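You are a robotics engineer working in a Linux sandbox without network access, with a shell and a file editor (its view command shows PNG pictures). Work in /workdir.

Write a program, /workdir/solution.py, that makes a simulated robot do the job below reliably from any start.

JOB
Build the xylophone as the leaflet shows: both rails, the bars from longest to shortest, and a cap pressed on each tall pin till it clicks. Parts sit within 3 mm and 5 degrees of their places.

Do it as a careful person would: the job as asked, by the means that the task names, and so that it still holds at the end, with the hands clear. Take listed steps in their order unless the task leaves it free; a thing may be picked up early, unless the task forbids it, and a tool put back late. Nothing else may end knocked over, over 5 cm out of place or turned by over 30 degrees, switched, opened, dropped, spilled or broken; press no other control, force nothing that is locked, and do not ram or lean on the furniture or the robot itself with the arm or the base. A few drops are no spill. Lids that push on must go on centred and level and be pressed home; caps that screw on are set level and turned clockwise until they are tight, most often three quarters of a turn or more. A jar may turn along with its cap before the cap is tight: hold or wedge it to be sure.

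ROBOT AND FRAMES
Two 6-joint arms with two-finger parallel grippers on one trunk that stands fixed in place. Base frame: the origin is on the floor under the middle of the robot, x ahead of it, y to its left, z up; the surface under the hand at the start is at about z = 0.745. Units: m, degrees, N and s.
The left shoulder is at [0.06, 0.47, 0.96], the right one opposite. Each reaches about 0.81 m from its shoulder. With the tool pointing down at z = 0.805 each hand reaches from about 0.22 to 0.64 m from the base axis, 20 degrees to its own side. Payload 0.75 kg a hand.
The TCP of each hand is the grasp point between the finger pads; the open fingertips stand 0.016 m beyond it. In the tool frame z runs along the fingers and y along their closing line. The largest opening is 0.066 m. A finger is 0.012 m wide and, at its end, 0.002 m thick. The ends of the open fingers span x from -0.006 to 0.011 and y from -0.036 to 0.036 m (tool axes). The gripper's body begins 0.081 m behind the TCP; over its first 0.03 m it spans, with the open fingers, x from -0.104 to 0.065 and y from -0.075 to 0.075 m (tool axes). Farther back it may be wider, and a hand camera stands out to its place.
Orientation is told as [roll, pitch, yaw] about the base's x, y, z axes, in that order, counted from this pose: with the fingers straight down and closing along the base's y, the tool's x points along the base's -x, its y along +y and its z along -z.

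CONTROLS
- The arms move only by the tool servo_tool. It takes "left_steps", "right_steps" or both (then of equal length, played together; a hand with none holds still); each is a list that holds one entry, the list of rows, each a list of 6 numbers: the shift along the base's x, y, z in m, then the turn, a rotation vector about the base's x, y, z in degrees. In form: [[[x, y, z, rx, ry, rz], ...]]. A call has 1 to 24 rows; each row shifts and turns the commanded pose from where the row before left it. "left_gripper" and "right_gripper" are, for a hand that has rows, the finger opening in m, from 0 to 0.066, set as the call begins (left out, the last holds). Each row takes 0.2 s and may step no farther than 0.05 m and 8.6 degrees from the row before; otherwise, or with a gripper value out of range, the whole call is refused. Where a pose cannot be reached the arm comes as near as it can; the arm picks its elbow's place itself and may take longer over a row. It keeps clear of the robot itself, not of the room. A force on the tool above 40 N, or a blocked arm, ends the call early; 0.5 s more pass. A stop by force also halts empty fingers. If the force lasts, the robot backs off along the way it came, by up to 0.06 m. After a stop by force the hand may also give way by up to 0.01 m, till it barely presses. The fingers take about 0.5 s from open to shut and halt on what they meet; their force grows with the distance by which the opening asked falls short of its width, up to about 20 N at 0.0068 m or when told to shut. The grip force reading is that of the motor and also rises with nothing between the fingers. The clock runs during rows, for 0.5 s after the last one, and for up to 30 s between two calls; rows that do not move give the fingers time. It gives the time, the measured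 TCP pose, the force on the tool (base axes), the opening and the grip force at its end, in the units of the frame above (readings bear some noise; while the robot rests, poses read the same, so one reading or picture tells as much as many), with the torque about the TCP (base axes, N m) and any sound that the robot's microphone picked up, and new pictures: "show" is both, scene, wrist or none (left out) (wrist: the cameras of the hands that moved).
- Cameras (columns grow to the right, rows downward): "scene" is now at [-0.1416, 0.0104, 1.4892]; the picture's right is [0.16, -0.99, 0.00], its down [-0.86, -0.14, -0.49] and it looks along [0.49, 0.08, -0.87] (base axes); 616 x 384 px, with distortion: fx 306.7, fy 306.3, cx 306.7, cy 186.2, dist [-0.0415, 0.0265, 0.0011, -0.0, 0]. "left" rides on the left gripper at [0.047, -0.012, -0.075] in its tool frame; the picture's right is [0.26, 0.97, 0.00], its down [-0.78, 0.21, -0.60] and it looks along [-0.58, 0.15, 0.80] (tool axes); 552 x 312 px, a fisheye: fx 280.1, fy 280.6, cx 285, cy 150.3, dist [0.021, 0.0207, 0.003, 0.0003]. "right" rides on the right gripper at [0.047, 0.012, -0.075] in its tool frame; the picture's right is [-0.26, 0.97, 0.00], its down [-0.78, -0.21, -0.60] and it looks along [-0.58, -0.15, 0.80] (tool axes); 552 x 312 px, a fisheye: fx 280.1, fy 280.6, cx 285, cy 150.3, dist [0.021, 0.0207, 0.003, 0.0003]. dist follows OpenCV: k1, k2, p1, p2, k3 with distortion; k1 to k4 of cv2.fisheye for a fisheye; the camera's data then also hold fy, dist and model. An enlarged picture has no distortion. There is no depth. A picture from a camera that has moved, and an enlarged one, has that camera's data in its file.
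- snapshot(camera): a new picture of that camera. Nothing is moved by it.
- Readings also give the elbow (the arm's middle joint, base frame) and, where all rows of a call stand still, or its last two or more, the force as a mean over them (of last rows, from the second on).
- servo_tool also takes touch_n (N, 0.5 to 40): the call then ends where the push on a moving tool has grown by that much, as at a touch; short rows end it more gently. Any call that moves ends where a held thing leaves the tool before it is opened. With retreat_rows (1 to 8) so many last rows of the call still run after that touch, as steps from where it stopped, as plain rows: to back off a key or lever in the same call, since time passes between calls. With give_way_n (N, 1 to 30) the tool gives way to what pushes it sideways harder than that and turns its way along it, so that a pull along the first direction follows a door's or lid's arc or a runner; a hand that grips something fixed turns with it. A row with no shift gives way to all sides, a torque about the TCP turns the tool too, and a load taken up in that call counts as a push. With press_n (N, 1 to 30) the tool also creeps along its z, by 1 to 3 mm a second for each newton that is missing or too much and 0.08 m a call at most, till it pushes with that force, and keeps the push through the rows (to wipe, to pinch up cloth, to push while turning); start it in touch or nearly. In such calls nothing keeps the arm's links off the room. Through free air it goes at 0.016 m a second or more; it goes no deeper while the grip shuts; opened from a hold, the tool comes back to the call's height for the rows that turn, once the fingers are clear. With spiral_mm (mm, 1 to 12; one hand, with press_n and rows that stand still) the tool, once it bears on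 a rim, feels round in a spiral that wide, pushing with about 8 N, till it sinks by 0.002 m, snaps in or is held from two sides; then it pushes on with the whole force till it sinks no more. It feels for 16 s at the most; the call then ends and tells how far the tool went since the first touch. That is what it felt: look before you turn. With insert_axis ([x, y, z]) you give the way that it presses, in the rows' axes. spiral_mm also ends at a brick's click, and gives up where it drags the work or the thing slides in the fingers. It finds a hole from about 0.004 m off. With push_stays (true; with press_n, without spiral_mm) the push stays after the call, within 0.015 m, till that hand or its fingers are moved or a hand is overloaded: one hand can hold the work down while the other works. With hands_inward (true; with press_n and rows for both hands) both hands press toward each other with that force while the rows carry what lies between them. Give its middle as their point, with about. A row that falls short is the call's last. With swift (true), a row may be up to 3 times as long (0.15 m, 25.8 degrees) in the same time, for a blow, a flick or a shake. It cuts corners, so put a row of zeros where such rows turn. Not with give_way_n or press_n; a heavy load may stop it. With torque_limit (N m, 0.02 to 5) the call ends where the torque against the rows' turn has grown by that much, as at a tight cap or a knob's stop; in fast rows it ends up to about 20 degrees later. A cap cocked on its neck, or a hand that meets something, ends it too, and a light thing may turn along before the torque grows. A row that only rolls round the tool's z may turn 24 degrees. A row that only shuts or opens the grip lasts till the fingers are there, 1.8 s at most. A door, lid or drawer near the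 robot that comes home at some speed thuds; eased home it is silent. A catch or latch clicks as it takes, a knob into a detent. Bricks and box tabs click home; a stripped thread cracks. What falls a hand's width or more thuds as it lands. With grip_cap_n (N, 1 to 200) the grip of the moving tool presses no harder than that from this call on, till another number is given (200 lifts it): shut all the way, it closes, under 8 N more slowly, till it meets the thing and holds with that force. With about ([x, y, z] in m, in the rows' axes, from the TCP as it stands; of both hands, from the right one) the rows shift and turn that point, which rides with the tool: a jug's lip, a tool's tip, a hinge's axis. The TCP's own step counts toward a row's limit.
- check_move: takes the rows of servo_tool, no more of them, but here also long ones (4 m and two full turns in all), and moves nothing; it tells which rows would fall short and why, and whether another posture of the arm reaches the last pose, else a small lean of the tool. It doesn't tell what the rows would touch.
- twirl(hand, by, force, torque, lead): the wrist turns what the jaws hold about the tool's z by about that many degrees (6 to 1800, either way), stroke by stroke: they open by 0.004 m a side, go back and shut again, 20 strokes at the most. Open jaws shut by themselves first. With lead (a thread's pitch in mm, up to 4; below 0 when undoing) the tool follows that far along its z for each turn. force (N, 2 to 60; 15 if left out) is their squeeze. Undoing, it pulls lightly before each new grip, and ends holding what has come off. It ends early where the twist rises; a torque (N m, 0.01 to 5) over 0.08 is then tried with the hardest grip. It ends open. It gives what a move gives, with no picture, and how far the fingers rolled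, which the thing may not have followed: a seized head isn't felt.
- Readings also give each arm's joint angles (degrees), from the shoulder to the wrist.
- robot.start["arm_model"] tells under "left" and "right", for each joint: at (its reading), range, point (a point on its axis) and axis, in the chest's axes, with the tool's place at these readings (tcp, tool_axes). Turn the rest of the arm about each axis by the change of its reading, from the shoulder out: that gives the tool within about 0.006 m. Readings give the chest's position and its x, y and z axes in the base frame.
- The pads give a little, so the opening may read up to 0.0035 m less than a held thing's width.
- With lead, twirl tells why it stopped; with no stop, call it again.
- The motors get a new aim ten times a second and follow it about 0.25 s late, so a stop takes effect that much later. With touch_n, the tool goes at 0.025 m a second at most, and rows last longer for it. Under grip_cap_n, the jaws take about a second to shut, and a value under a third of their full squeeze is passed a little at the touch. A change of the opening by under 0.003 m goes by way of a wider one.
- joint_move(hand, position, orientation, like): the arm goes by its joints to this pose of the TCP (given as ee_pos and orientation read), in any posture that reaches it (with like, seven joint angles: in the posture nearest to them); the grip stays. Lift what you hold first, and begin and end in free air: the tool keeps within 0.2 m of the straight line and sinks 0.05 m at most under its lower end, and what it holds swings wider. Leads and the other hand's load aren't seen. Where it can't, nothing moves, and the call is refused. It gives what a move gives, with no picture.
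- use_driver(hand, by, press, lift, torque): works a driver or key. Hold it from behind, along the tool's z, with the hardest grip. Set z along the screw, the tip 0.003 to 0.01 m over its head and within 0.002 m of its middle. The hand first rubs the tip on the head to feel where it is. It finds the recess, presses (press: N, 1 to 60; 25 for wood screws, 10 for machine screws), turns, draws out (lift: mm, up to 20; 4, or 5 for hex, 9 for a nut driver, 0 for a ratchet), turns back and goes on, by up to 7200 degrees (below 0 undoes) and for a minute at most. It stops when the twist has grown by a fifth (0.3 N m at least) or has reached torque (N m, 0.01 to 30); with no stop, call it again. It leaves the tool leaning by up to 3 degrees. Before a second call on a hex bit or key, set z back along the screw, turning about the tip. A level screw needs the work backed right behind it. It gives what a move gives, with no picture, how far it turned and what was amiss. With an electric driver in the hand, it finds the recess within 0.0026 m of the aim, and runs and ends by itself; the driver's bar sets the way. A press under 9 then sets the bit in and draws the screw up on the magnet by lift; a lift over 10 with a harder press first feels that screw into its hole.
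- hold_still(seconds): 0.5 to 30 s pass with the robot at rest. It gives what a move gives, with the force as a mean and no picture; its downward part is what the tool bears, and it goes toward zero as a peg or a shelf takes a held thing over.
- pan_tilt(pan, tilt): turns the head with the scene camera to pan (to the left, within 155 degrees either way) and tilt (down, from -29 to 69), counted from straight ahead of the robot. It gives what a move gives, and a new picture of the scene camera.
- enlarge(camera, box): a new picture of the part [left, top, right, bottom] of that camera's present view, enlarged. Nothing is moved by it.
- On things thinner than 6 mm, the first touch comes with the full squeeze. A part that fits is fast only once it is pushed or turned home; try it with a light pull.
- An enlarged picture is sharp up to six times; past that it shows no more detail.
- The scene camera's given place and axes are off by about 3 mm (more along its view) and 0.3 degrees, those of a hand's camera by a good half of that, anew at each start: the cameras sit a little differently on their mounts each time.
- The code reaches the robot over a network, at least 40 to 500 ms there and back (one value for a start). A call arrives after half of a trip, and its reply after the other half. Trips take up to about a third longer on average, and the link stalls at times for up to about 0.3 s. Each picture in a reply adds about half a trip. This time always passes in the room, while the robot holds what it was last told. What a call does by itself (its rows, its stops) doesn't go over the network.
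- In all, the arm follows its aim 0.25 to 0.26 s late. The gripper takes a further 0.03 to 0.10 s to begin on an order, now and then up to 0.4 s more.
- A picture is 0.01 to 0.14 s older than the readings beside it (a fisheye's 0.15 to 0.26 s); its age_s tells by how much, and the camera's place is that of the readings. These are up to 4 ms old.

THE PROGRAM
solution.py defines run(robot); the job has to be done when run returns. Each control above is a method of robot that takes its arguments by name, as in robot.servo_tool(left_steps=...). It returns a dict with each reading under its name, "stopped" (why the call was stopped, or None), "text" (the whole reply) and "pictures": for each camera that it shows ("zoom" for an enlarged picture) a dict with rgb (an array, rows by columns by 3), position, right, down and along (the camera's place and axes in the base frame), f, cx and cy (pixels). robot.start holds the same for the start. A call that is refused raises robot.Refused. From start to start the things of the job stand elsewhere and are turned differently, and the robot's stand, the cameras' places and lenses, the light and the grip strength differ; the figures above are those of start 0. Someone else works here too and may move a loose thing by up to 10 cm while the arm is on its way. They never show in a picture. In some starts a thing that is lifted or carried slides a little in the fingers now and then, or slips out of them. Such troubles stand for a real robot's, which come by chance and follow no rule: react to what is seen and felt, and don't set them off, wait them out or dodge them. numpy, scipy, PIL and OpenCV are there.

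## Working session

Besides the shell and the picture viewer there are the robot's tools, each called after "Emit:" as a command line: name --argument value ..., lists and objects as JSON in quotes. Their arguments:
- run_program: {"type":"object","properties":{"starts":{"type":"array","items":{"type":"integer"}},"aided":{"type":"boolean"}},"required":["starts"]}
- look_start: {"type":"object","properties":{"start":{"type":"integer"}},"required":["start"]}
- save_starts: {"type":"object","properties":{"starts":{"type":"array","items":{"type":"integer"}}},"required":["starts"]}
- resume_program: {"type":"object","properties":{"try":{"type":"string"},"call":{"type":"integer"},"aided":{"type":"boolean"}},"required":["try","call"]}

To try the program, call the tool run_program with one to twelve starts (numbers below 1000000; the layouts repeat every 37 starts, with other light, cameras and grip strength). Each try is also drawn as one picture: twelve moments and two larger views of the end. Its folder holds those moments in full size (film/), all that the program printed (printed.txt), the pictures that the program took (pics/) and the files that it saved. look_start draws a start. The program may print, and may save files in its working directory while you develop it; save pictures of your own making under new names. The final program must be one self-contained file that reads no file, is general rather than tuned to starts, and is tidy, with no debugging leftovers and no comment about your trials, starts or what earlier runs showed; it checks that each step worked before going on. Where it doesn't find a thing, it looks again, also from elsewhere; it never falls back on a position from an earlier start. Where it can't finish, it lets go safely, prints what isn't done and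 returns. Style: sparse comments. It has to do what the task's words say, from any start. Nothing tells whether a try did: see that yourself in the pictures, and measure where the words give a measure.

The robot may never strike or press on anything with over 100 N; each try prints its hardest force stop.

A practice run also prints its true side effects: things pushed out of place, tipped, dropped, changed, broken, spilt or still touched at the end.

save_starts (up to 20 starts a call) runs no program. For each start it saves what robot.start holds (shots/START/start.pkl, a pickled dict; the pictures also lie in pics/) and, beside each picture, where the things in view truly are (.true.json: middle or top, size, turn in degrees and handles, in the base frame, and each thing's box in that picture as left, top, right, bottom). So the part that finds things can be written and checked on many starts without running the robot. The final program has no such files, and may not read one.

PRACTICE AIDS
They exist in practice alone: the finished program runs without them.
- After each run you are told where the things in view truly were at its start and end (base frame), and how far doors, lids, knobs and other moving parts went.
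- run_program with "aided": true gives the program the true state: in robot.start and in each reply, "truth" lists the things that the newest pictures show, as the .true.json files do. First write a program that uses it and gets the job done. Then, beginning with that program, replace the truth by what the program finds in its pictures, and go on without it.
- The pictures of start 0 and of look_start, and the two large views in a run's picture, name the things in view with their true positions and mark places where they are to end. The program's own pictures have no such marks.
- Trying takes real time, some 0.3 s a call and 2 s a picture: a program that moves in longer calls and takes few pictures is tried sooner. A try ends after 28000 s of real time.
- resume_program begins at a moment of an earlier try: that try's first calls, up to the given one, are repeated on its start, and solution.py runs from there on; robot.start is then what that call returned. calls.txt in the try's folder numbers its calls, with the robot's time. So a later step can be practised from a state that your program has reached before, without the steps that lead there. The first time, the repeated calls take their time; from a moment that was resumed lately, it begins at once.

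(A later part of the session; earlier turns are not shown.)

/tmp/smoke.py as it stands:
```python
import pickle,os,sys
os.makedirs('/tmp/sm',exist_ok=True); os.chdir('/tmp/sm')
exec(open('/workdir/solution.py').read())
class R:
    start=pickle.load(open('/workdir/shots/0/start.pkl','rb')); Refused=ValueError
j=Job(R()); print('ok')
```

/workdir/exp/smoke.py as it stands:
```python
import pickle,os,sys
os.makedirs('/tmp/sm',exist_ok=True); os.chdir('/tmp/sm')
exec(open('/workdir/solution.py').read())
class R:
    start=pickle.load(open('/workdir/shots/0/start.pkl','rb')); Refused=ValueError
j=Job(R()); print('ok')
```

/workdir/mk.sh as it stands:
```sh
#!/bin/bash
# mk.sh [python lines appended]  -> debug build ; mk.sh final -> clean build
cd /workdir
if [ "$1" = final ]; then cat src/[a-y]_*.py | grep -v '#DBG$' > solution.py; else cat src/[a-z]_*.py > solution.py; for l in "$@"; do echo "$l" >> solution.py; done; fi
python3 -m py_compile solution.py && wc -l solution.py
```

```bash
cd /workdir && ./mk.sh final && python3 /tmp/lint.py solution.py; python3 /tmp/smoke.py; cat src/g_plan.py
```

```text
2168 solution.py
undefined []
longest line 139 over 140: 0
ok


# ---------------------------------------------------------------- choosing grips

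HOVER = 0.035
NEVER = 1e3
# Tool poses in the part's axes before and after the fingers have squared it up, its width, and the room it needs.
GRIP = np.dtype([("open", float, (4, 4)), ("shut", float, (4, 4)), ("width", float), ("span", float), ("cost", float), ("fits", bool)])


class Move:
    """One carry: the arm, its grip on the part, and the part's poses before and after."""

    def __init__(self, arm, part, grip, gap, start, end, cost):
        self.arm, self.part, self.grip, self.gap = arm, part, grip, gap
        self.start, self.end, self.cost = start, end, cost
        self.seat = self.settled = None
        self.skewed = False


def grip_at(point, azimuth, lean, back=0.0):
    R = lean_rotation(azimuth, lean)
    return pose(point - R @ (PAD + EZ * back), R)


def view_cost(lean):
    """Leaning by about 30 degrees puts the hand's camera right over the fingertips."""
    return np.abs(lean - 30 * DEG) / (12 * DEG) + 2 * (lean < 0)


def grips(part, skewed):
    """The ways to hold a part; skewed ones serve only to fetch it from an awkward place."""
    out = []
    if part.kind == "cap":
        ways = [(lean, 0, 0) for lean in np.r_[-42:45:3, 51:310:3]] + list(product(range(-42, 45, 7), (-2.5, 2.5), [0]))
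        # Behind a step the fingertips reach past the cap, so that their flanks clear the edge.
        ways += [(k * lean, k * aside, up) for k in (-1, 1) for lean in range(21, 40, 3) for aside, up in ((5, 2), (6.5, 2.5)) if skewed]
        for lean, aside, up in ways:
            G = grip_at(np.array([aside * MM, 0, CAP_H / 2 + up * MM]), 0, lean * DEG, (3.2 if lean < 45 else 2.2) * MM)
            cost = view_cost(lean * DEG) * (lean < 45) + abs(aside)
            out.append((G, G, 2 * CAP_R, 2 * CAP_R + 0.004 * skewed, cost, lean < 45 and not aside))
    elif part.toppled():
        z = max(part.points[:, 2].max() - 0.009, 0.0275)
        for u, lean in product(PIN_U[3:5], np.r_[50:70:4, -66:-46:4] * DEG):
            G = grip_at(np.array([u, 0, z]), np.pi / 2, lean)
            out.append((G, G, 4.5 * MM, 4.5 * MM, 0, False))
    else:
        rail = part.kind == "rail"
        sides = [(pose(), part.size[1])] if part.tilt() < 60 * DEG else []
        sides += [(pose(EZ * BAR_H / 2, rot(EX * a * DEG)), BAR_H) for a in (-90, 90) if not rail and part.tilt() > 30 * DEG]
        spots = np.arange(-0.156, 0.16, 0.013) if rail else np.arange(-5, 6) * min(0.069 * part.size[0], part.size[0] / 10 - 0.004)
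        spots = np.r_[spots, np.array([-1, 1]) * (part.size[0] / 2 - 0.012 - 0.008 * skewed)]
        leans = [-35, 10, 28, 34, 39] if skewed else [-35, -20, 0, 10, 18, 25, 30, 34, 38, 41]
        skews = product((0, -12, 12, -24, 24, -34, 34), (0, -8, 8)) if skewed else [(0, 0)]
        for (twist, roll), u, lean, extra in product(skews, spots, np.array(leans) * DEG, (0, 2.5 * MM, 4.5 * MM)):
            tip = np.array([u, 0, 2.5 * MM + extra])
            G = grip_at(tip + EZ * 4.8 * MM * (np.cos(lean) + abs(np.sin(lean))), 0, lean)
            fits = not skewed and (not rail or 0.085 < abs(u) < 0.12)
            lever = abs(u) / 0.1 if not rail else max(abs(u) - 0.1, 0) / 0.02
            cost = view_cost(lean) + lever + extra / 0.002 + abs(twist) / 4 + abs(roll) / 3
            aslant = turned(turned(G, EZ * twist * DEG, tip), EX * roll * DEG, tip)
            for side, width in sides:
                span = (width + 0.022 * abs(np.sin(twist * DEG))) / np.cos(twist * DEG)
                out.append((side @ aslant, side @ G, width, span, cost, fits and width > BAR_H))
    return np.array(out, GRIP)


def gripped(arm):
    """Where the held part is, by the joints' readings."""
    return arm.tool() @ arm.held


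def approach(T):
    """The way up from a grip at T that keeps between the fingers."""
    return unit(EZ - T[2, 1] * T[:3, 1])


def from_deck(P):
    return np.hypot(np.maximum(P[..., 0] - DECK[0], 0), np.maximum(P[..., 2] - DECK[1], 0))


class Planner:
    """Finds the next carry for a part: to its seat if one grip serves there and here, else to a better spot."""

    def __init__(self, table, arms, part, skewed=False, later=False):
        self.table, self.arms, self.part, self.skewed = table, arms, part, skewed
        self.others = table.ground(part)
        self.finished = Ground(self.others.z, table.to_come())
        self.others = self.finished if later else self.others
        self.grips = grips(part, skewed)
        self.turns = np.array([flat([0, 0, 0], a) for a in np.arange(0, 360, 10 if part.kind == "cap" else 180) * DEG])
        self.here = self.picks(part.T, self.grips, Ground(self.others.z, [part]))

    def rate(self, arm, T, grips, state, ground, pin=None):
        """For each grip, with the part at T: the cost, the part's pose among its equal ones, and the opening."""
        equal = T @ self.turns
        poses = equal[:, None] @ grips[state]
        cost = np.zeros(poses.shape[:2])
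        for lift in (HOVER, 0):
            q = arm.joints(shifted(poses, EZ * lift))
            slack = np.minimum(q - LOW, HIGH - q) - SPARE
            cost += (ramp(slack, 7 * DEG, 0) ** 2).sum(-1) * 1.5 + NEVER * (slack.min(-1) < 0)
        if state == "shut":
            cost += 4 * ramp(q[..., 2], 50 * DEG, 28 * DEG) ** 2
        if self.part.kind == "cap":
            cost += NEVER * (np.abs(poses[..., 2, 1]) > 0.1) + (poses[..., 2, 0] < 0) * 0.5
        if pin is not None:
            cost += np.linalg.norm((poses[..., :3, :3] @ PAD + poses[..., :3, 3] - pin)[..., :2], axis=-1) / 0.015
        cost += 8 * ramp(from_deck(poses[..., :3, 3] - HAND * poses[..., :3, 2]), 0.1, 0.07) + 4 * ramp(q[..., 2], 146 * DEG, 155 * DEG)
        for M, weight in arm.mishaps:
            turn = 3 - (poses[..., :3, :3] * M[:3, :3]).sum((-1, -2))
            cost += weight * np.exp(-((poses[..., :2, 3] - M[:2, 3]) ** 2).sum(-1) / 0.04 ** 2 - turn / 0.15)
        good = (cost < NEVER) & (poses[..., 2, 2] < -0.6)
        gaps = np.broadcast_to(grips["span" if state == "open" else "width"], cost.shape) + 0.005
        fingers = finger_points(0)
        apart = np.sign(fingers[:, 1:2].reshape(2, -1).mean(1)).repeat(len(fingers) // 2)[:, None] * EY / 2
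        # Away from their tips the fingers' place is less certain.
        stout = fingers + np.sign(fingers - PAD) * [0.1, 0.1, 0] * (PAD[2] - fingers[:, 2:]).clip(0)
        hand = spread(poses[good], BODY)
        body = ground.room(hand, 0.006)
        tests = (fingers, 0, 0), (fingers, 0, 0.002), (stout, 0, 0.004), (stout, 0.007, 0.002)
        bare, tight, roomy, wide = (self.others.room(spread(poses[good], P + apart * (gaps[good] + extra)[:, None, None]), near) > 0.5 * MM
                                    for P, extra, near in tests)
        cost[good] += NEVER * ((body < 0.003) | ~bare) + 3 * ramp(body, 0.012, 0.003) + 7 * ~tight + 1.5 * ~roomy + 1.5 * ~wide
        cost[good] += 3 * ramp(from_deck(hand).min(-1), 0.022, 0.005)
        cost[~good] = NEVER
        gaps[good] += 0.007 * wide
        best, each = cost.argmin(0), np.arange(len(grips))
        return cost[best, each], equal[best], gaps[best, each]

    def picks(self, T, grips, ground):
        """For each arm the cheapest grips on the part at T, with their costs, poses and openings."""
        out = {}
        for arm in self.arms:
            cost, starts, gaps = self.rate(arm, T, grips, "open", ground)
            cost = cost + grips["cost"]
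            keep = [k for k in np.argsort(cost)[:250] if cost[k] < NEVER]
            if keep:
                out[arm] = grips[keep], cost[keep], starts[keep], gaps[keep]
        return out

    def carry(self, T, picks, fit):
        """The cheapest move that leaves the part at T."""
        moves, pin = [], None
        if fit and self.part.kind == "bar":
            pin = min(apply(T, np.outer([-1, 1], EX) * 0.277 * self.part.size[0]), key=lambda p: apply(inv(self.table.base.T), p)[0])
        for arm, (grips, cost, starts, gaps) in picks.items():
            there, ends, _ = self.rate(arm, T, grips, "shut", self.others, pin)
            total = cost + there + NEVER * (fit & ~grips["fits"])
            k = total.argmin()
            moves.append(Move(arm, self.part, grips[k], gaps[k], starts[k], ends[k], total[k]))
        return min((move for move in moves if move.cost < NEVER), key=lambda move: move.cost, default=None)

    def to_seat(self, seats, picks):
        moves = []
        for seat in seats:
            move = self.carry(self.table.base.T @ seat, picks, True)
            if move:
                move.seat = inv(self.table.base.T) @ move.end
                moves.append(move)
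        return min(moves, key=lambda move: move.cost, default=None)

    def spots(self, R):
        """Free level places for the part turned like R, those in front of the base first."""
        table = self.table
        x, y = np.meshgrid(np.arange(-0.15, 0.151, 0.02), np.arange(-0.36, 0.361, 0.03))
        at = apply(table.mat, np.c_[x.ravel(), y.ravel(), 0 * x.ravel()])
        far = np.linalg.norm((at - apply(table.base.T, -0.15 * EX)) * [1, 0.7, 0], axis=1)
        if self.part.kind == "cap" and (self.skewed or R[2, 2] < 0.5):
            # To stand a cap up, a hand needs room all round it, well within its reach.
            cramped = (self.finished.height(at, 0.056) > MAT + MM) | (np.abs(at[:, 1]) < 0.08)
            far += 0.12 * (cramped | (np.linalg.norm(at - self.part.middle(), axis=1) < 0.04))
        at = at[np.argsort(far)]
        body = self.part.body @ R.T
        under = at[:, None] + body - body.mean(0)
        high = self.finished.height(under, 0.024 if self.part.kind == "cap" else 0.012).max(1)
        low = self.others.height(at[:, None] + 0.7 * (body - body.mean(0)), 0).min(1)
        level = (high - low < MM) & (np.abs(low - MAT) < MM)
        return [pose(np.r_[p[:2] - body.mean(0)[:2], z - body[:, 2].min() + MM], R) for p, z in zip(at[level], high[level])]

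    def stances(self):
        """Turns in which to let the part go and those that it then falls into, the most wanted first."""
        part = self.part
        if part.kind == "cap":
            wanted = [(0, 0)] if part.tilt() < 45 * DEG else [(20, 0)] if part.tilt() < 135 * DEG else [(110, 90)]
            return [(rot(EZ * yaw) @ rot(EY * a * DEG), rot(EZ * yaw) @ rot(EY * b * DEG))
                    for a, b in wanted for yaw in np.arange(0, 360, 30 if a else 360) * DEG]
        if part.kind == "rail":
            tilts = (-22, 22) if part.toppled() else (0,)
        else:
            tilts = (0, -48, 48) if part.tilt() > 30 * DEG else (0,)
        return [(rot(EZ * yaw) @ rot(EX * a * DEG), rot(EZ * yaw)) for a in tilts for yaw in np.arange(0, 180, 15) * DEG]

    def to_spot(self, seats):
        """A move to a free spot: best one from which the part can be fitted, else one that turns it or brings it in."""
        part, found, middle = self.part, [], apply(self.table.base.T, -0.15 * EX)
        upright = Part(part.kind, part.name, part.shapes, part.size, pose())
        square = grips(upright, False)
        places = [(rank, T, R) for loose, R in self.stances() for rank, T in list(enumerate(self.spots(loose)))[:90:3]]
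        for rank, T, R in sorted(places, key=lambda place: place[0]):
            if not self.here or len(found) > 40 or (rank > 8 and any(move.cost < 50 for move in found)):
                break
            move = self.carry(T, self.here, False)
            if not move:
                continue
            centre = apply(T, EZ * part.size[2] / 2)
            level = self.others.height(centre, 0) - (part.body @ R.T)[:, 2].min()
            move.settled = pose([*centre[:2] - R[:2, 2] * part.size[2] / 2, level], R)
            after = R[2, 2] > 0.9 and self.to_seat(seats, self.picks(move.settled, square, self.others))
            far, was = (np.linalg.norm((p - middle)[:2]) for p in (centre, part.middle()))
            move.cost += (after.cost if after else 100) + 20 * far + 4 * (T[2, 2] < 0.8)
            if after or far < was - 0.05 or R[2, 2] > part.T[2, 2] + 0.05:
                found.append(move)
        return min(found, key=lambda move: move.cost, default=None)

    def least(self):
        return min((cost[0] for _, cost, _, _ in self.here.values()), default=NEVER)

    def to_ground(self, arm):
        """The move that lays down what the arm holds, as level as it can."""
        G, T = inv(arm.held), gripped(arm)
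        picks = {arm: (np.array([(G, G, arm.width, arm.width, 0, False)], GRIP), np.zeros(1), [T], [arm.gap])}
        for R in [loose for loose, _ in self.stances()] + [rot(EZ * yaw * DEG) @ T[:3, :3] for yaw in (0, 45, -45, 90, -90)]:
            for spot in self.spots(R)[:60:4]:
                move = self.carry(spot, picks, False)
                if move:
                    return move
        return None


def plan(table, arms, part, seats, park=False):
    """The next move for a part, to one of the seats unless it is only to be parked."""
    planner = Planner(table, arms, part)
    direct = None if park else planner.to_seat(seats, planner.here)
    if part.on is not None or (direct and direct.cost < 9):
        return direct
    staged = planner.to_spot(seats)
    square = direct if direct and not (staged and staged.cost + 3 < direct.cost) else staged
    if square and planner.least() < 7:
        return square
    if part.kind == "cap" and part.tilt() > 0.1 and square is staged:
        square, part.T = None, pose(part.middle() - EZ * CAP_H / 2)
    rough = Planner(table, arms, part, skewed=True)
    move = (not square or rough.least() + 3 < planner.least()) and rough.to_spot(seats)
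    if move:
        move.skewed = True
    return move or square


def in_the_way(table, arms, part):
    """Whether a loose part lies on the base, or where the finished kit would bar the way to it."""
    kit, body = Ground(table.floor * 0, [table.base] + table.to_come()), apply(part.T, part.body)
    behind = part.kind == "cap" and apply(inv(table.base.T), part.middle())[0] > 0.05
    if kit.height(body, 0.07 if behind else 0.004).any():
        return True
    return kit.height(body, 0.08).any() and Planner(table, arms, part, later=True).least() > max(7, Planner(table, arms, part).least() + 2)


def seat_in_reach(table, arms, part):
    """Whether an arm reaches the part's seat with a little to spare."""
    planner = Planner(table, arms, part)
    usual = grips(Part(part.kind, part.name, part.shapes, part.size, pose()), False)
    return bool(planner.picks(shifted(table.base.T @ table.seats[part], 0.01 * EX), usual[usual["fits"]], planner.others))
```

```bash
cd /workdir && cat src/h_job.py | head -400
```

```text
# ---------------------------------------------------------------- looking with a hand's camera

def held_cover(arm):
    return [apply(inv(arm.eye) @ arm.held, V) for _, V in arm.part.shapes] if arm.part else []


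def orient(table, arm, view, coarse=False):
    """Corrects the arm's readings by how the known things lie in its picture."""
    F = pose(view.on_plane([view.w / 2, view.h * 0.4], MAT))
    shapes, C, cover = moved(inv(F), table.scenery(arm.part)), inv(view.T) @ F, held_cover(arm)
    if coarse:
        C = aim(view, C, shapes, 12 * DEG, np.array([0, -2.5, 2.5, -5, 5]) * DEG, cover)
    fit = fit_pose(view, C, shapes, spans(10, 3.5), (14, 10, 7, 5, 3, 2), cover)
    e = offset(view.T @ fit.C, F) * U  #DBG
    ok = fit.good(0.5, 60) and arm.learn(view, fit, F, spans([1.2, 1.2, 0.3], [0.1, 0.1, 0.4]))
    say("orient", fit.share, fit.count, e, ok, *([arm.error[:6] / DEG, arm.error[6:] / MM] if coarse else []))  #DBG
    if coarse or not ok: draw(view, "orient", (view.T @ fit.C, shapes, cover))  #DBG
    return ok


def plain(part, fit):
    """Whether the fit shows the marks that make it that part."""
    if part.kind == "rail":
        return (fit.kinds.get("green", 0) > 0.45 and fit.good(0.45)) or fit.good(0.7)
    return fit.good(0.55, 12) and (fit.kinds.get("hole", 1) > 0.25 or fit.kinds["red"] > 0.88)


def see_held(arm, view):
    """Finds how the part sits in the fingers, also if it has slid."""
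    part = arm.part
    about = apply(inv(arm.held), PAD)
    sigma = spans([2, 2, 0.4], 0.5) if part.kind == "cap" else spans([3, 1, 3], [2, 5, 2])
    fit = locate(view, gripped(arm), part.shapes, about, sigma, 3 * MM)
    if part.kind == "cap":
        say("held", fit.share, fit.count, fit.rms, fit.kinds, offset(gripped(arm) @ pose(about), fit.T @ pose(about)) * U, "gap", arm.gap / MM)  #DBG
        if not fit.good(0.5, 12):
            fit = max(fit, locate(view, gripped(arm), part.shapes, about, 2 * sigma, 6 * MM), key=Fit.worth)
        arm.held = inv(arm.tool()) @ fit.T if fit.good(0.4, 12) else arm.held
        return
    if not plain(part, fit):
        slid = [arm.tool() @ turned(shifted(arm.held, shift), EY * tip * DEG, PAD)
                for shift in np.array([[0, 0, 0], [7, 0, 0], [-7, 0, 0], [0, 0, 5]]) * MM for tip in (0, -10, 10, -22, 22)]
        fit = max([fit] + [locate(view, T, part.shapes, about, 2 * sigma, 5 * MM) for T in slid], key=Fit.worth)
        say("  searched for the held part")  #DBG
    say("held", fit.share, fit.count, fit.rms, fit.kinds, offset(gripped(arm) @ pose(about), fit.T @ pose(about)) * U, "gap", arm.gap / MM)  #DBG
    if not plain(part, fit):
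        draw(view, "held?", (fit.T, part.shapes))  #DBG
        raise Trouble(f"{part.name} is not seen in the fingers")
    arm.held = inv(arm.tool()) @ fit.T


def see_base(table, arm, view, B, slack, cover=()):
    """The base's pose near the hand, given that it is within about slack (mm) of B."""
    about = apply(inv(B), apply(arm.tool(), PAD)) * [1, 1, 0] + EZ * 0.04
    shapes, cover = table.assembly(), cover or held_cover(arm)
    fit = locate(view, B, shapes, about, spans([slack, slack, 2.5], [0.25, 0.25, 0.3 * slack]), 1.5 * slack * MM, cover)
    if slack > 4 or not fit.good(0.66):
        others = [locate(view, shifted(B, d), shapes, about, spans([6, 6, 3], [0.25, 0.25, 2]), 7 * MM, cover)
                  for d in ring(0, 0, 0, 0.009, 6)]
        best = max(others, key=Fit.worth)
        say("  base others", fit.worth(), best.worth())  #DBG
        fit = best if best.worth() > fit.worth() + 0.05 else fit
    say("base", fit.share, fit.count, fit.rms, fit.kinds, offset(B @ pose(about), fit.T @ pose(about)) * U)  #DBG
    draw(view, "base", (fit.T, shapes, cover), *([(gripped(arm), arm.part.shapes)] if arm.part else []))  #DBG
    if not fit.good(0.45, 25):
        raise Trouble("the base is not where it was")
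    return fit.T


def dark_lump(view, middle):
    """The pixel in the middle of the cap-sized dark patch that lies nearest to that point."""
    uv, k = view.project(middle), 4
    radius = CAP_R * view.f / np.linalg.norm(middle - view.T[:3, 3]) / k
    lum = cv2.resize(tints(view.img)[2], None, fx=1 / k, fy=1 / k, interpolation=cv2.INTER_AREA)
    free = cv2.resize((view.hidden == 0).astype(np.float32), lum.shape[::-1], interpolation=cv2.INTER_AREA)
    r = np.linalg.norm(np.indices((2 * int(2 * radius) + 1,) * 2) - int(2 * radius), axis=0) / radius
    means = []
    for zone in (r < 0.95, (r > 1.15) & (r < 1.5)):
        kernel = (zone / zone.sum()).astype(np.float32)
        share = cv2.filter2D(free, -1, kernel)
        means.append(np.where(share > 0.5, cv2.filter2D(lum * free, -1, kernel) / (share + 1e-6), np.nan))
    far = np.linalg.norm(np.moveaxis(np.indices(lum.shape), 0, -1)[..., ::-1] - uv / k, axis=2) / radius
    score = np.nan_to_num(means[1] - means[0]) * ramp(far, 7, 1)
    return (np.array(np.unravel_index(score.argmax(), score.shape))[::-1] + 0.5) * k - 0.5


def see_cap(view, cap, T, ground):
    """Fits a cap near T, upright, on its side or upside down, and sets it on the ground there."""
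    half = EZ * CAP_H / 2
    middle, fits = view.on_plane(dark_lump(view, apply(T, half)), apply(T, half)[2]), []
    for centre in np.vstack([middle, apply(T, half), middle + ring(0, 0, 0, 4.5 * MM, 6)]):
        for tilt, yaw in [(0, 0), (180, 0)] + [(90, yaw) for yaw in range(0, 360, 30)]:
            R = rot(EZ * yaw * DEG) @ rot(EY * tilt * DEG)
            fit = locate(view, pose(centre - R @ half, R), cap.shapes, half, spans(8, [12 if tilt == 90 else 0.1, 0.1, 0.1]), 2.5 * MM)
            if tilt != 90:
                face = [view.project(apply(fit.T, half) + half + ring(0, 0, 0, r * MM))[None] for r in (1, 4.5)]
                hole, rim = (np.median(tints(view.sample(view.img, uv))[2]) for uv in face)
                fit.doubt = float((rim - hole > 0.45) != (tilt == 180))
            fits.append(fit)
            if tilt != 90 and fit.worth() > 0.85:
                break
        fit = max(fits, key=Fit.worth)
        if fit.worth() > 0.7:
            break
    seen = apply(fit.T, half)
    places = [view.on_plane(view.project(seen), level + CAP_H / 2) for level in LEVELS]
    place = min(places, key=lambda p: abs(p[2] - seen[2]) + 0.007 * (abs(ground.height(p, 0.004) + CAP_H / 2 - p[2]) > 0.003))
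    if abs(place[2] - seen[2]) < 9 * MM:
        fit.T = shifted(fit.T, place - seen)
    say("  cap", np.sort([f.worth() * 100 for f in fits])[::-1][:4], "tilt", np.arccos(fit.T[2, 2].clip(-1, 1)) / DEG, "level", (place[2] - CAP_H / 2) / MM, (seen[2] - place[2]) / MM)  #DBG
    fit.T = pose(fit.T[:3, 3], swing(T[:3, 2], fit.T[:3, 2]) @ T[:3, :3])
    return fit


def see_wood(view, part, T, head):
    """Fits a rail or bar near T; failing that, also rolled, and higher or lower along the head camera's line of sight."""
    middle = EZ * min(part.size[2], RAIL_H) / 2
    fit = locate(view, T, part.shapes, middle, spans([6, 5, 4], [4, 2, 4]), 5 * MM)
    sight = (head - T[:3, 3]) / (head - T[:3, 3])[2]
    rounds = (product([0], (0, -8, 8), (0, -20, 20, -40, 40)), product((-11, 0, 12, 24), (-5, 5), (0, -30, 30, -60, 60, 90)))
    for tries, enough in zip(rounds, (0.8 + (part.tilt() > 5 * DEG), 0.8 if part.sure else 0.96)):
        if not (fit.good(enough) and plain(part, fit)):
            starts = [shifted(nudge(T @ pose(middle), [along * MM, 0, 0, roll * DEG, 0, 0]) @ pose(-middle), up * MM * sight)
                      for up, along, roll in tries]
            fits = [locate(view, start, part.shapes, middle, spans([8, 8, 4], [12, 4, 6]), 8 * MM) for start in starts]
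            fit = max([fit] + fits, key=Fit.worth)
    if part.kind == "rail" and fit.kinds.get("hole", 1) < 0.4:
        # The pads repeat along a rail; only its holes tell the right place.
        fits = [locate(view, fit.T @ pose(k * PITCH * EX), part.shapes, middle, spans([6, 5, 4], [4, 2, 4]), 5 * MM)
                for k in (-3, -2, -1, 1, 2, 3)]
        fit = max([fit] + fits, key=lambda fit: fit.worth() + 0.3 * fit.kinds.get("hole", 0))
    if part.kind == "bar" and fit.T[2, 2] < -0.3:
        fit.T = fit.T @ pose(2 * middle, rot(EX * np.pi))
    return fit


def see_loose(table, arm, part, T):
    """The pose of a loose part that should lie at T under the hand."""
    view = arm.picture("wide")
    orient(table, arm, view)
    for other in table.loose():
        about = np.clip(apply(inv(other.T), apply(arm.tool(), PAD)), other.body.min(0), other.body.max(0))
        if other is not part and other.kind != "cap" and np.linalg.norm((apply(other.T, about) - apply(arm.tool(), PAD))[:2]) < 0.06:
            fit = locate(view, other.T, other.shapes, about, spans([4, 4, 1], [2, 0.5, 1.5]), 7 * MM)
            say("  near", other.name, fit.share, fit.count, offset(other.T, fit.T) * U)  #DBG
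            other.T = fit.T if fit.good(0.7, 40) else other.T
    if part.kind == "cap":
        close = arm.picture("close")
        view = close if close.inside(close.project(part.middle()), 90) else view
        keep("cap", view, T, arm)  #DBG
        fit = see_cap(view, part, T, table.ground(part))
    else:
        for bar in table.bars:
            if bar is not part and bar.T is not None:
                view.paint(view.backdrop, apply(inv(view.T) @ bar.T, bar.body))
        fit = see_wood(view, part, T, table.head)
    say("sight", part.name, fit.share, fit.count, fit.rms, fit.kinds, offset(T, fit.T) * U)  #DBG
    draw(view, "sight " + part.name, (fit.T, part.shapes))  #DBG
    if plain(part, fit):
        return fit.T
    if part.kind == "cap":
        # A finger may hide half of it: it gets a closer look, but the head camera is not believed there again.
        table.ghosts += [] if part.looks else [part.middle()]
        if fit.good(0.4, 8) and (not part.looks or np.linalg.norm(offset(T, fit.T)[:3]) < 3 * MM):
            return fit.T
    part.T = None
    raise Trouble(f"{part.name} is not where it was")


# ---------------------------------------------------------------- setting a part on its pins

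class Seating:
    """Threads a held part onto its pins, the first of its holes before the second."""

    def __init__(self, table, move):
        self.table, self.arm, self.part, self.seat = table, move.arm, move.part, move.seat
        self.base = table.base.T
        if self.part.kind == "rail":
            self.holes = np.outer([1, -1], EX) * HOLE_U * np.sign(apply(inv(self.arm.held), PAD)[0])
            self.rises = np.array([1, 1]) * (DOWEL_TOP - BASE_H)
        elif self.part.kind == "bar":
            self.holes = np.outer([-1, 1], EX) * BAR_HOLE[table.bars.index(self.part)] * np.sign(self.seat[0, 0])
            self.rises = np.array([PIN_TOP["walnut"], PIN_TOP["maple"]]) - PAD_TOP
        else:
            self.holes, self.rises = np.zeros((1, 3)), np.array([PIN_TOP["walnut"] - PAD_TOP - BAR_H])

    def place(self):
        return self.base @ self.seat

    def stance(self, first, second=None):
        """The tool's pose with the holes at these heights over their seats."""
        tip = 0 if second is None else (first - second) / (self.holes[1, 0] - self.holes[0, 0])
        return self.place() @ turned(pose(EZ * first), EY * tip, self.holes[0] + EZ * first) @ inv(self.arm.held)

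    def misses(self):
        """Where each hole is from its seat."""
        return apply(inv(self.place()) @ gripped(self.arm), self.holes) - self.holes

    def look(self, slack):
        view = self.arm.picture("wide")
        if self.part.kind != "cap":
            see_held(self.arm, view)
        self.base = see_base(self.table, self.arm, view, self.base, slack)
        say("  misses", self.misses().ravel() / MM)  #DBG

    def hover(self, height, within):
        arm = self.arm
        if arm.joints(self.stance(height))[2] < LOW[2]:
            raise Trouble(f"the seat of {self.part.name} is out of reach")
        miss = arm.settle(self.stance(height), apply(arm.held, self.holes[:1]), within, tries=3)
        say("  hover", miss / MM, self.misses().ravel() / MM)  #DBG
        if miss > 0.012:
            raise Trouble(f"the arm does not hold {self.part.name} over its seat")

    def threaded(self):
        """Which holes are over their pins."""
        misses = self.misses()
        return (misses[:, 2] < self.rises - 3 * MM) & (np.linalg.norm(misses[:, :2], axis=1) < 5 * MM)

    def thread(self):
        """Lowers the first hole over its pin; where it hangs on the tip, stirs it there, then lets the robot feel for the hole."""
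        arm, top = self.arm, self.rises[0]
        arm.line(self.stance(top - 7 * MM), step=2 * MM, loaded=True)
        say("  thread", self.misses().ravel() / MM)  #DBG
        if self.threaded()[0]:
            return None if self.part.kind == "cap" else self.look(2)
        T = self.stance(top - MM)
        stir = np.vstack([np.zeros((2, 3)), ring(0, 0, 0, 1.1 * MM, 6), ring(0, 0, 0, 2 * MM, 9), np.zeros((2, 3))])
        arm.drive([arm.joints(shifted(T, d)) for d in stir], loaded=True, load=arm.bearing(3.5))
        say("  stir", self.misses().ravel() / MM, arm.force)  #DBG
        *aside, height = self.misses()[0]
        if height > top - 3 * MM and np.hypot(*aside) < 4 * MM:
            arm.feel(3.5 if self.part.kind == "cap" else 5)
            say("  felt", self.misses().ravel() / MM, arm.force)  #DBG
        if not (self.part.kind == "cap" and arm.clicked):
            self.look(5)

    def sway(self, reach):
        """Swings the second hole to and fro about the first while tipping it down."""
        arm, high = self.arm, self.misses()[:, 2]
        pivot, length = apply(self.place(), self.holes[0]), 2 * abs(self.holes[0, 0])
        swings = np.interp(np.arange(14), [0, 3, 9, 12], [0, 1, -1, 0]) if reach else np.zeros(5)
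        ends = np.array([3 * MM, self.rises[1] - (11 if reach else 7) * MM])
        heights = np.linspace(high - 2 * MM, np.minimum(ends, high), len(swings))
        path = [turned(self.stance(*h), EZ * t * reach / length, pivot) for t, h in zip(swings, heights)]
        arm.drive([arm.joints(P) for P in path], loaded=True)
        say("  sway", reach / MM, self.misses().ravel() / MM)  #DBG

    def back_off(self):
        for loaded in (True, False, False, False):
            if loaded or self.misses()[:, 2].min() < self.rises[0] + 2 * MM:
                self.arm.line(self.stance(self.rises[0] + 8 * MM), step=4 * MM, loaded=loaded)
        self.arm.drive([self.arm.q])

    def lower(self):
        """With the first hole threaded, gets the second onto its pin and the part down."""
        reaches, pushes = [2.5 * MM, 4 * MM, 5.5 * MM], 0
        while self.threaded()[0] and self.misses()[:, 2].max() > 3 * MM and pushes < 2:
            if self.threaded()[1]:
                self.arm.line(self.stance(-pushes * 2 * MM), step=2.5 * MM, loaded=True)
                pushes += 1
            elif self.misses()[1, 2] > self.rises[1] + 1.5 * MM and len(reaches) == 3:
                self.sway(0)
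                reaches.append(reaches[-1])
            elif reaches:
                self.sway(reaches.pop(0))
            else:
                break
            self.look(2)
        return np.all(self.threaded() & (self.misses()[:, 2] < self.rises - 5 * MM))

    def two_holes(self):
        for _ in range(4):
            self.hover(self.rises[0] + 6 * MM, 1.5 * MM)
            self.look(2)
            self.hover(self.rises[0] + 4 * MM, 0.9 * MM)
            self.thread()
            if self.lower():
                return
            if self.arm.joints(self.stance(self.rises[0]))[2] < 28 * DEG:
                raise Trouble(f"{self.part.name} has slid in the fingers too far for the arm's reach")
            self.back_off()
        for bar in self.table.loose():
            bar.T = None if bar.kind == "bar" and bar is not self.part else bar.T
        raise Trouble(f"{self.part.name} does not go onto its pins")

    def check(self):
        """Looks at a rail or bar after it has been let go; it counts as fitted if it lies in its seat."""
        arm, part = self.arm, self.part
        view = arm.picture("wide")
        self.base = see_base(self.table, arm, view, self.base, 2, [apply(inv(view.T) @ self.place(), part.shapes[0][1])])
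        starts = [self.stance(*heights) @ arm.held for heights in ([0], self.rises[:1] * 0.7, [0, self.rises[1]], [self.rises[0], 0])]
        fit = max((locate(view, T, part.shapes, self.holes[0], spans(3, 3), 4 * MM) for T in starts), key=Fit.worth)
        off = np.abs(apply(inv(self.place()) @ fit.T, self.holes) - self.holes)
        say("check", fit.share, fit.count, fit.kinds, off.ravel() / MM)  #DBG
        draw(view, "check", (fit.T, part.shapes))  #DBG
        if not (plain(part, fit) or fit.good(0.4, 100)):
            part.T = None
            raise Trouble(f"{part.name} is not seen in its seat")
        part.T = fit.T
        if off.max() < 5 * MM:
            near = inv(self.base) @ fit.T
            part.on = flat([*near[:2, 3], self.seat[2, 3]], heading(near[:3, 0])) if part.kind == "bar" else self.seat

    def beside(self):
        """The tool's pose from which its camera sees the pin past the cap."""
        T = self.stance(self.rises[0] + 5 * MM)
        return shifted(T, 0.014 * unit(T[:3, 0] * [1, 1, 0]))

    def see_pin(self):
        arm, view = self.arm, self.arm.picture("close")
        see_held(arm, view)
        R = (inv(self.base) @ gripped(arm))[:3, :3]
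        self.seat = pose(self.seat[:3, 3], swing(R[:, 2], EZ) @ R)
        fit = locate(view, self.place(), [("brass", pin_tip())], 0.005 * EZ, spans([2, 2, 0.1], 0.1), 2 * MM, held_cover(arm))
        say("  pin", fit.share, fit.count, fit.rms, offset(self.place(), fit.T) * U)  #DBG
        draw(view, "pin", (fit.T, [("brass", pin_tip())]), (gripped(arm), self.part.shapes))  #DBG
        keep("pin", view, self.place(), arm)  #DBG
        if fit.good(0.5, 8):
            self.base = shifted(self.base, fit.T[:3, 3] - self.place()[:3, 3])

    def press(self):
        """Pushes harder and harder till the cap clicks, then eases off so that the hand will not sink as it opens."""
        arm = self.arm
        for force in (10, 14, 18, 22, 26):
            if not arm.clicked:
                arm.drive([arm.joints(self.stance(0))] * 2, loaded=True, load=arm.bearing(force))
                say("  press", force, self.misses().ravel() / MM, arm.force)  #DBG
        arm.drive([arm.q] * 2, loaded=True, load=arm.bearing(-2))

    def push_home(self):
        """Presses a cap that was found on its pin; one that is home already does not click again."""
        T = gripped(self.arm)
        self.seat = pose(self.seat[:3, 3], (inv(self.base) @ T)[:3, :3])
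        self.base = shifted(self.base, (T - self.place())[:3, 3] * [1, 1, 0])
        self.press()

    def one_hole(self):
        arm, rise = self.arm, self.rises[0]
        for _ in range(4):
            self.see_pin()
            self.hover(rise + 4 * MM, 0.9 * MM)
            self.hover(rise + 3 * MM, 0.7 * MM)
            self.thread()
            arm.clicked &= self.misses()[0, 2] < rise
            if self.threaded()[0] or arm.clicked:
                self.press()
                if arm.clicked:
                    return
                draw(arm.picture("close"), "no click", (gripped(arm), self.part.shapes))  #DBG
                self.back_off()
                break
            self.back_off()
            arm.line(self.beside())
            self.look(2)
        raise Trouble("a cap does not click onto its pin")


# ---------------------------------------------------------------- the job

class Job:
    def __init__(self, robot):
        self.robot, self.table = robot, Table()
        self.arms = [Arm(robot, "left"), Arm(robot, "right")]
        self.out, self.calibrated = list(self.arms), []
        self.cleared, self.last, self.pulls, self.searches = set(), None, 0, 0

    def drive_to(self, arm, T, gap=None):
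        for attempt in range(5):
            way = route(arm, T, self.table.ground(arm.part))
            if way is not None and arm.drive(way, gap=gap):
                say("travel", arm.name, len(way), offset(arm.tool(), T) * U)  #DBG
                return
            say("  no route" if way is None else "  cut short")  #DBG
            above = pose([0.42, 0.2 * arm.side, 0.92], lean_rotation(-40 * DEG * arm.side, 15 * DEG))
            way = way is None and attempt % 2 and route(arm, above, self.table.ground(arm.part))
            if way:
                arm.drive(way)
            else:
                # Up and toward the middle of the reach; next to the robot's body only a long step is accepted.
                here = arm.tool()[:3, 3]
                aside = EX if here[0] < 0.35 else unit((arm.shoulder - here) * [1, 1, 0]) * (arm.q[2] < 60 * DEG)
                arm.line(shifted(arm.tool(), 0.02 * (EZ + aside)), step=0.03 if attempt else 0.007)
        arm.mishaps.append((T, 20))
        raise Trouble(f"the {arm.name} arm does not get there")

    def park(self, but=None):
        for arm in [arm for arm in self.out if arm is not but]:
            self.drive_to(arm, pose([0.22, 0.52 * arm.side, 1.1], DOWN))
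            self.out.remove(arm)

    def travel(self, arm, T, gap=None):
        self.park(but=arm)
        self.out = [arm]
        self.drive_to(arm, T, gap)

    def survey(self, anew=False):
        self.park()
```

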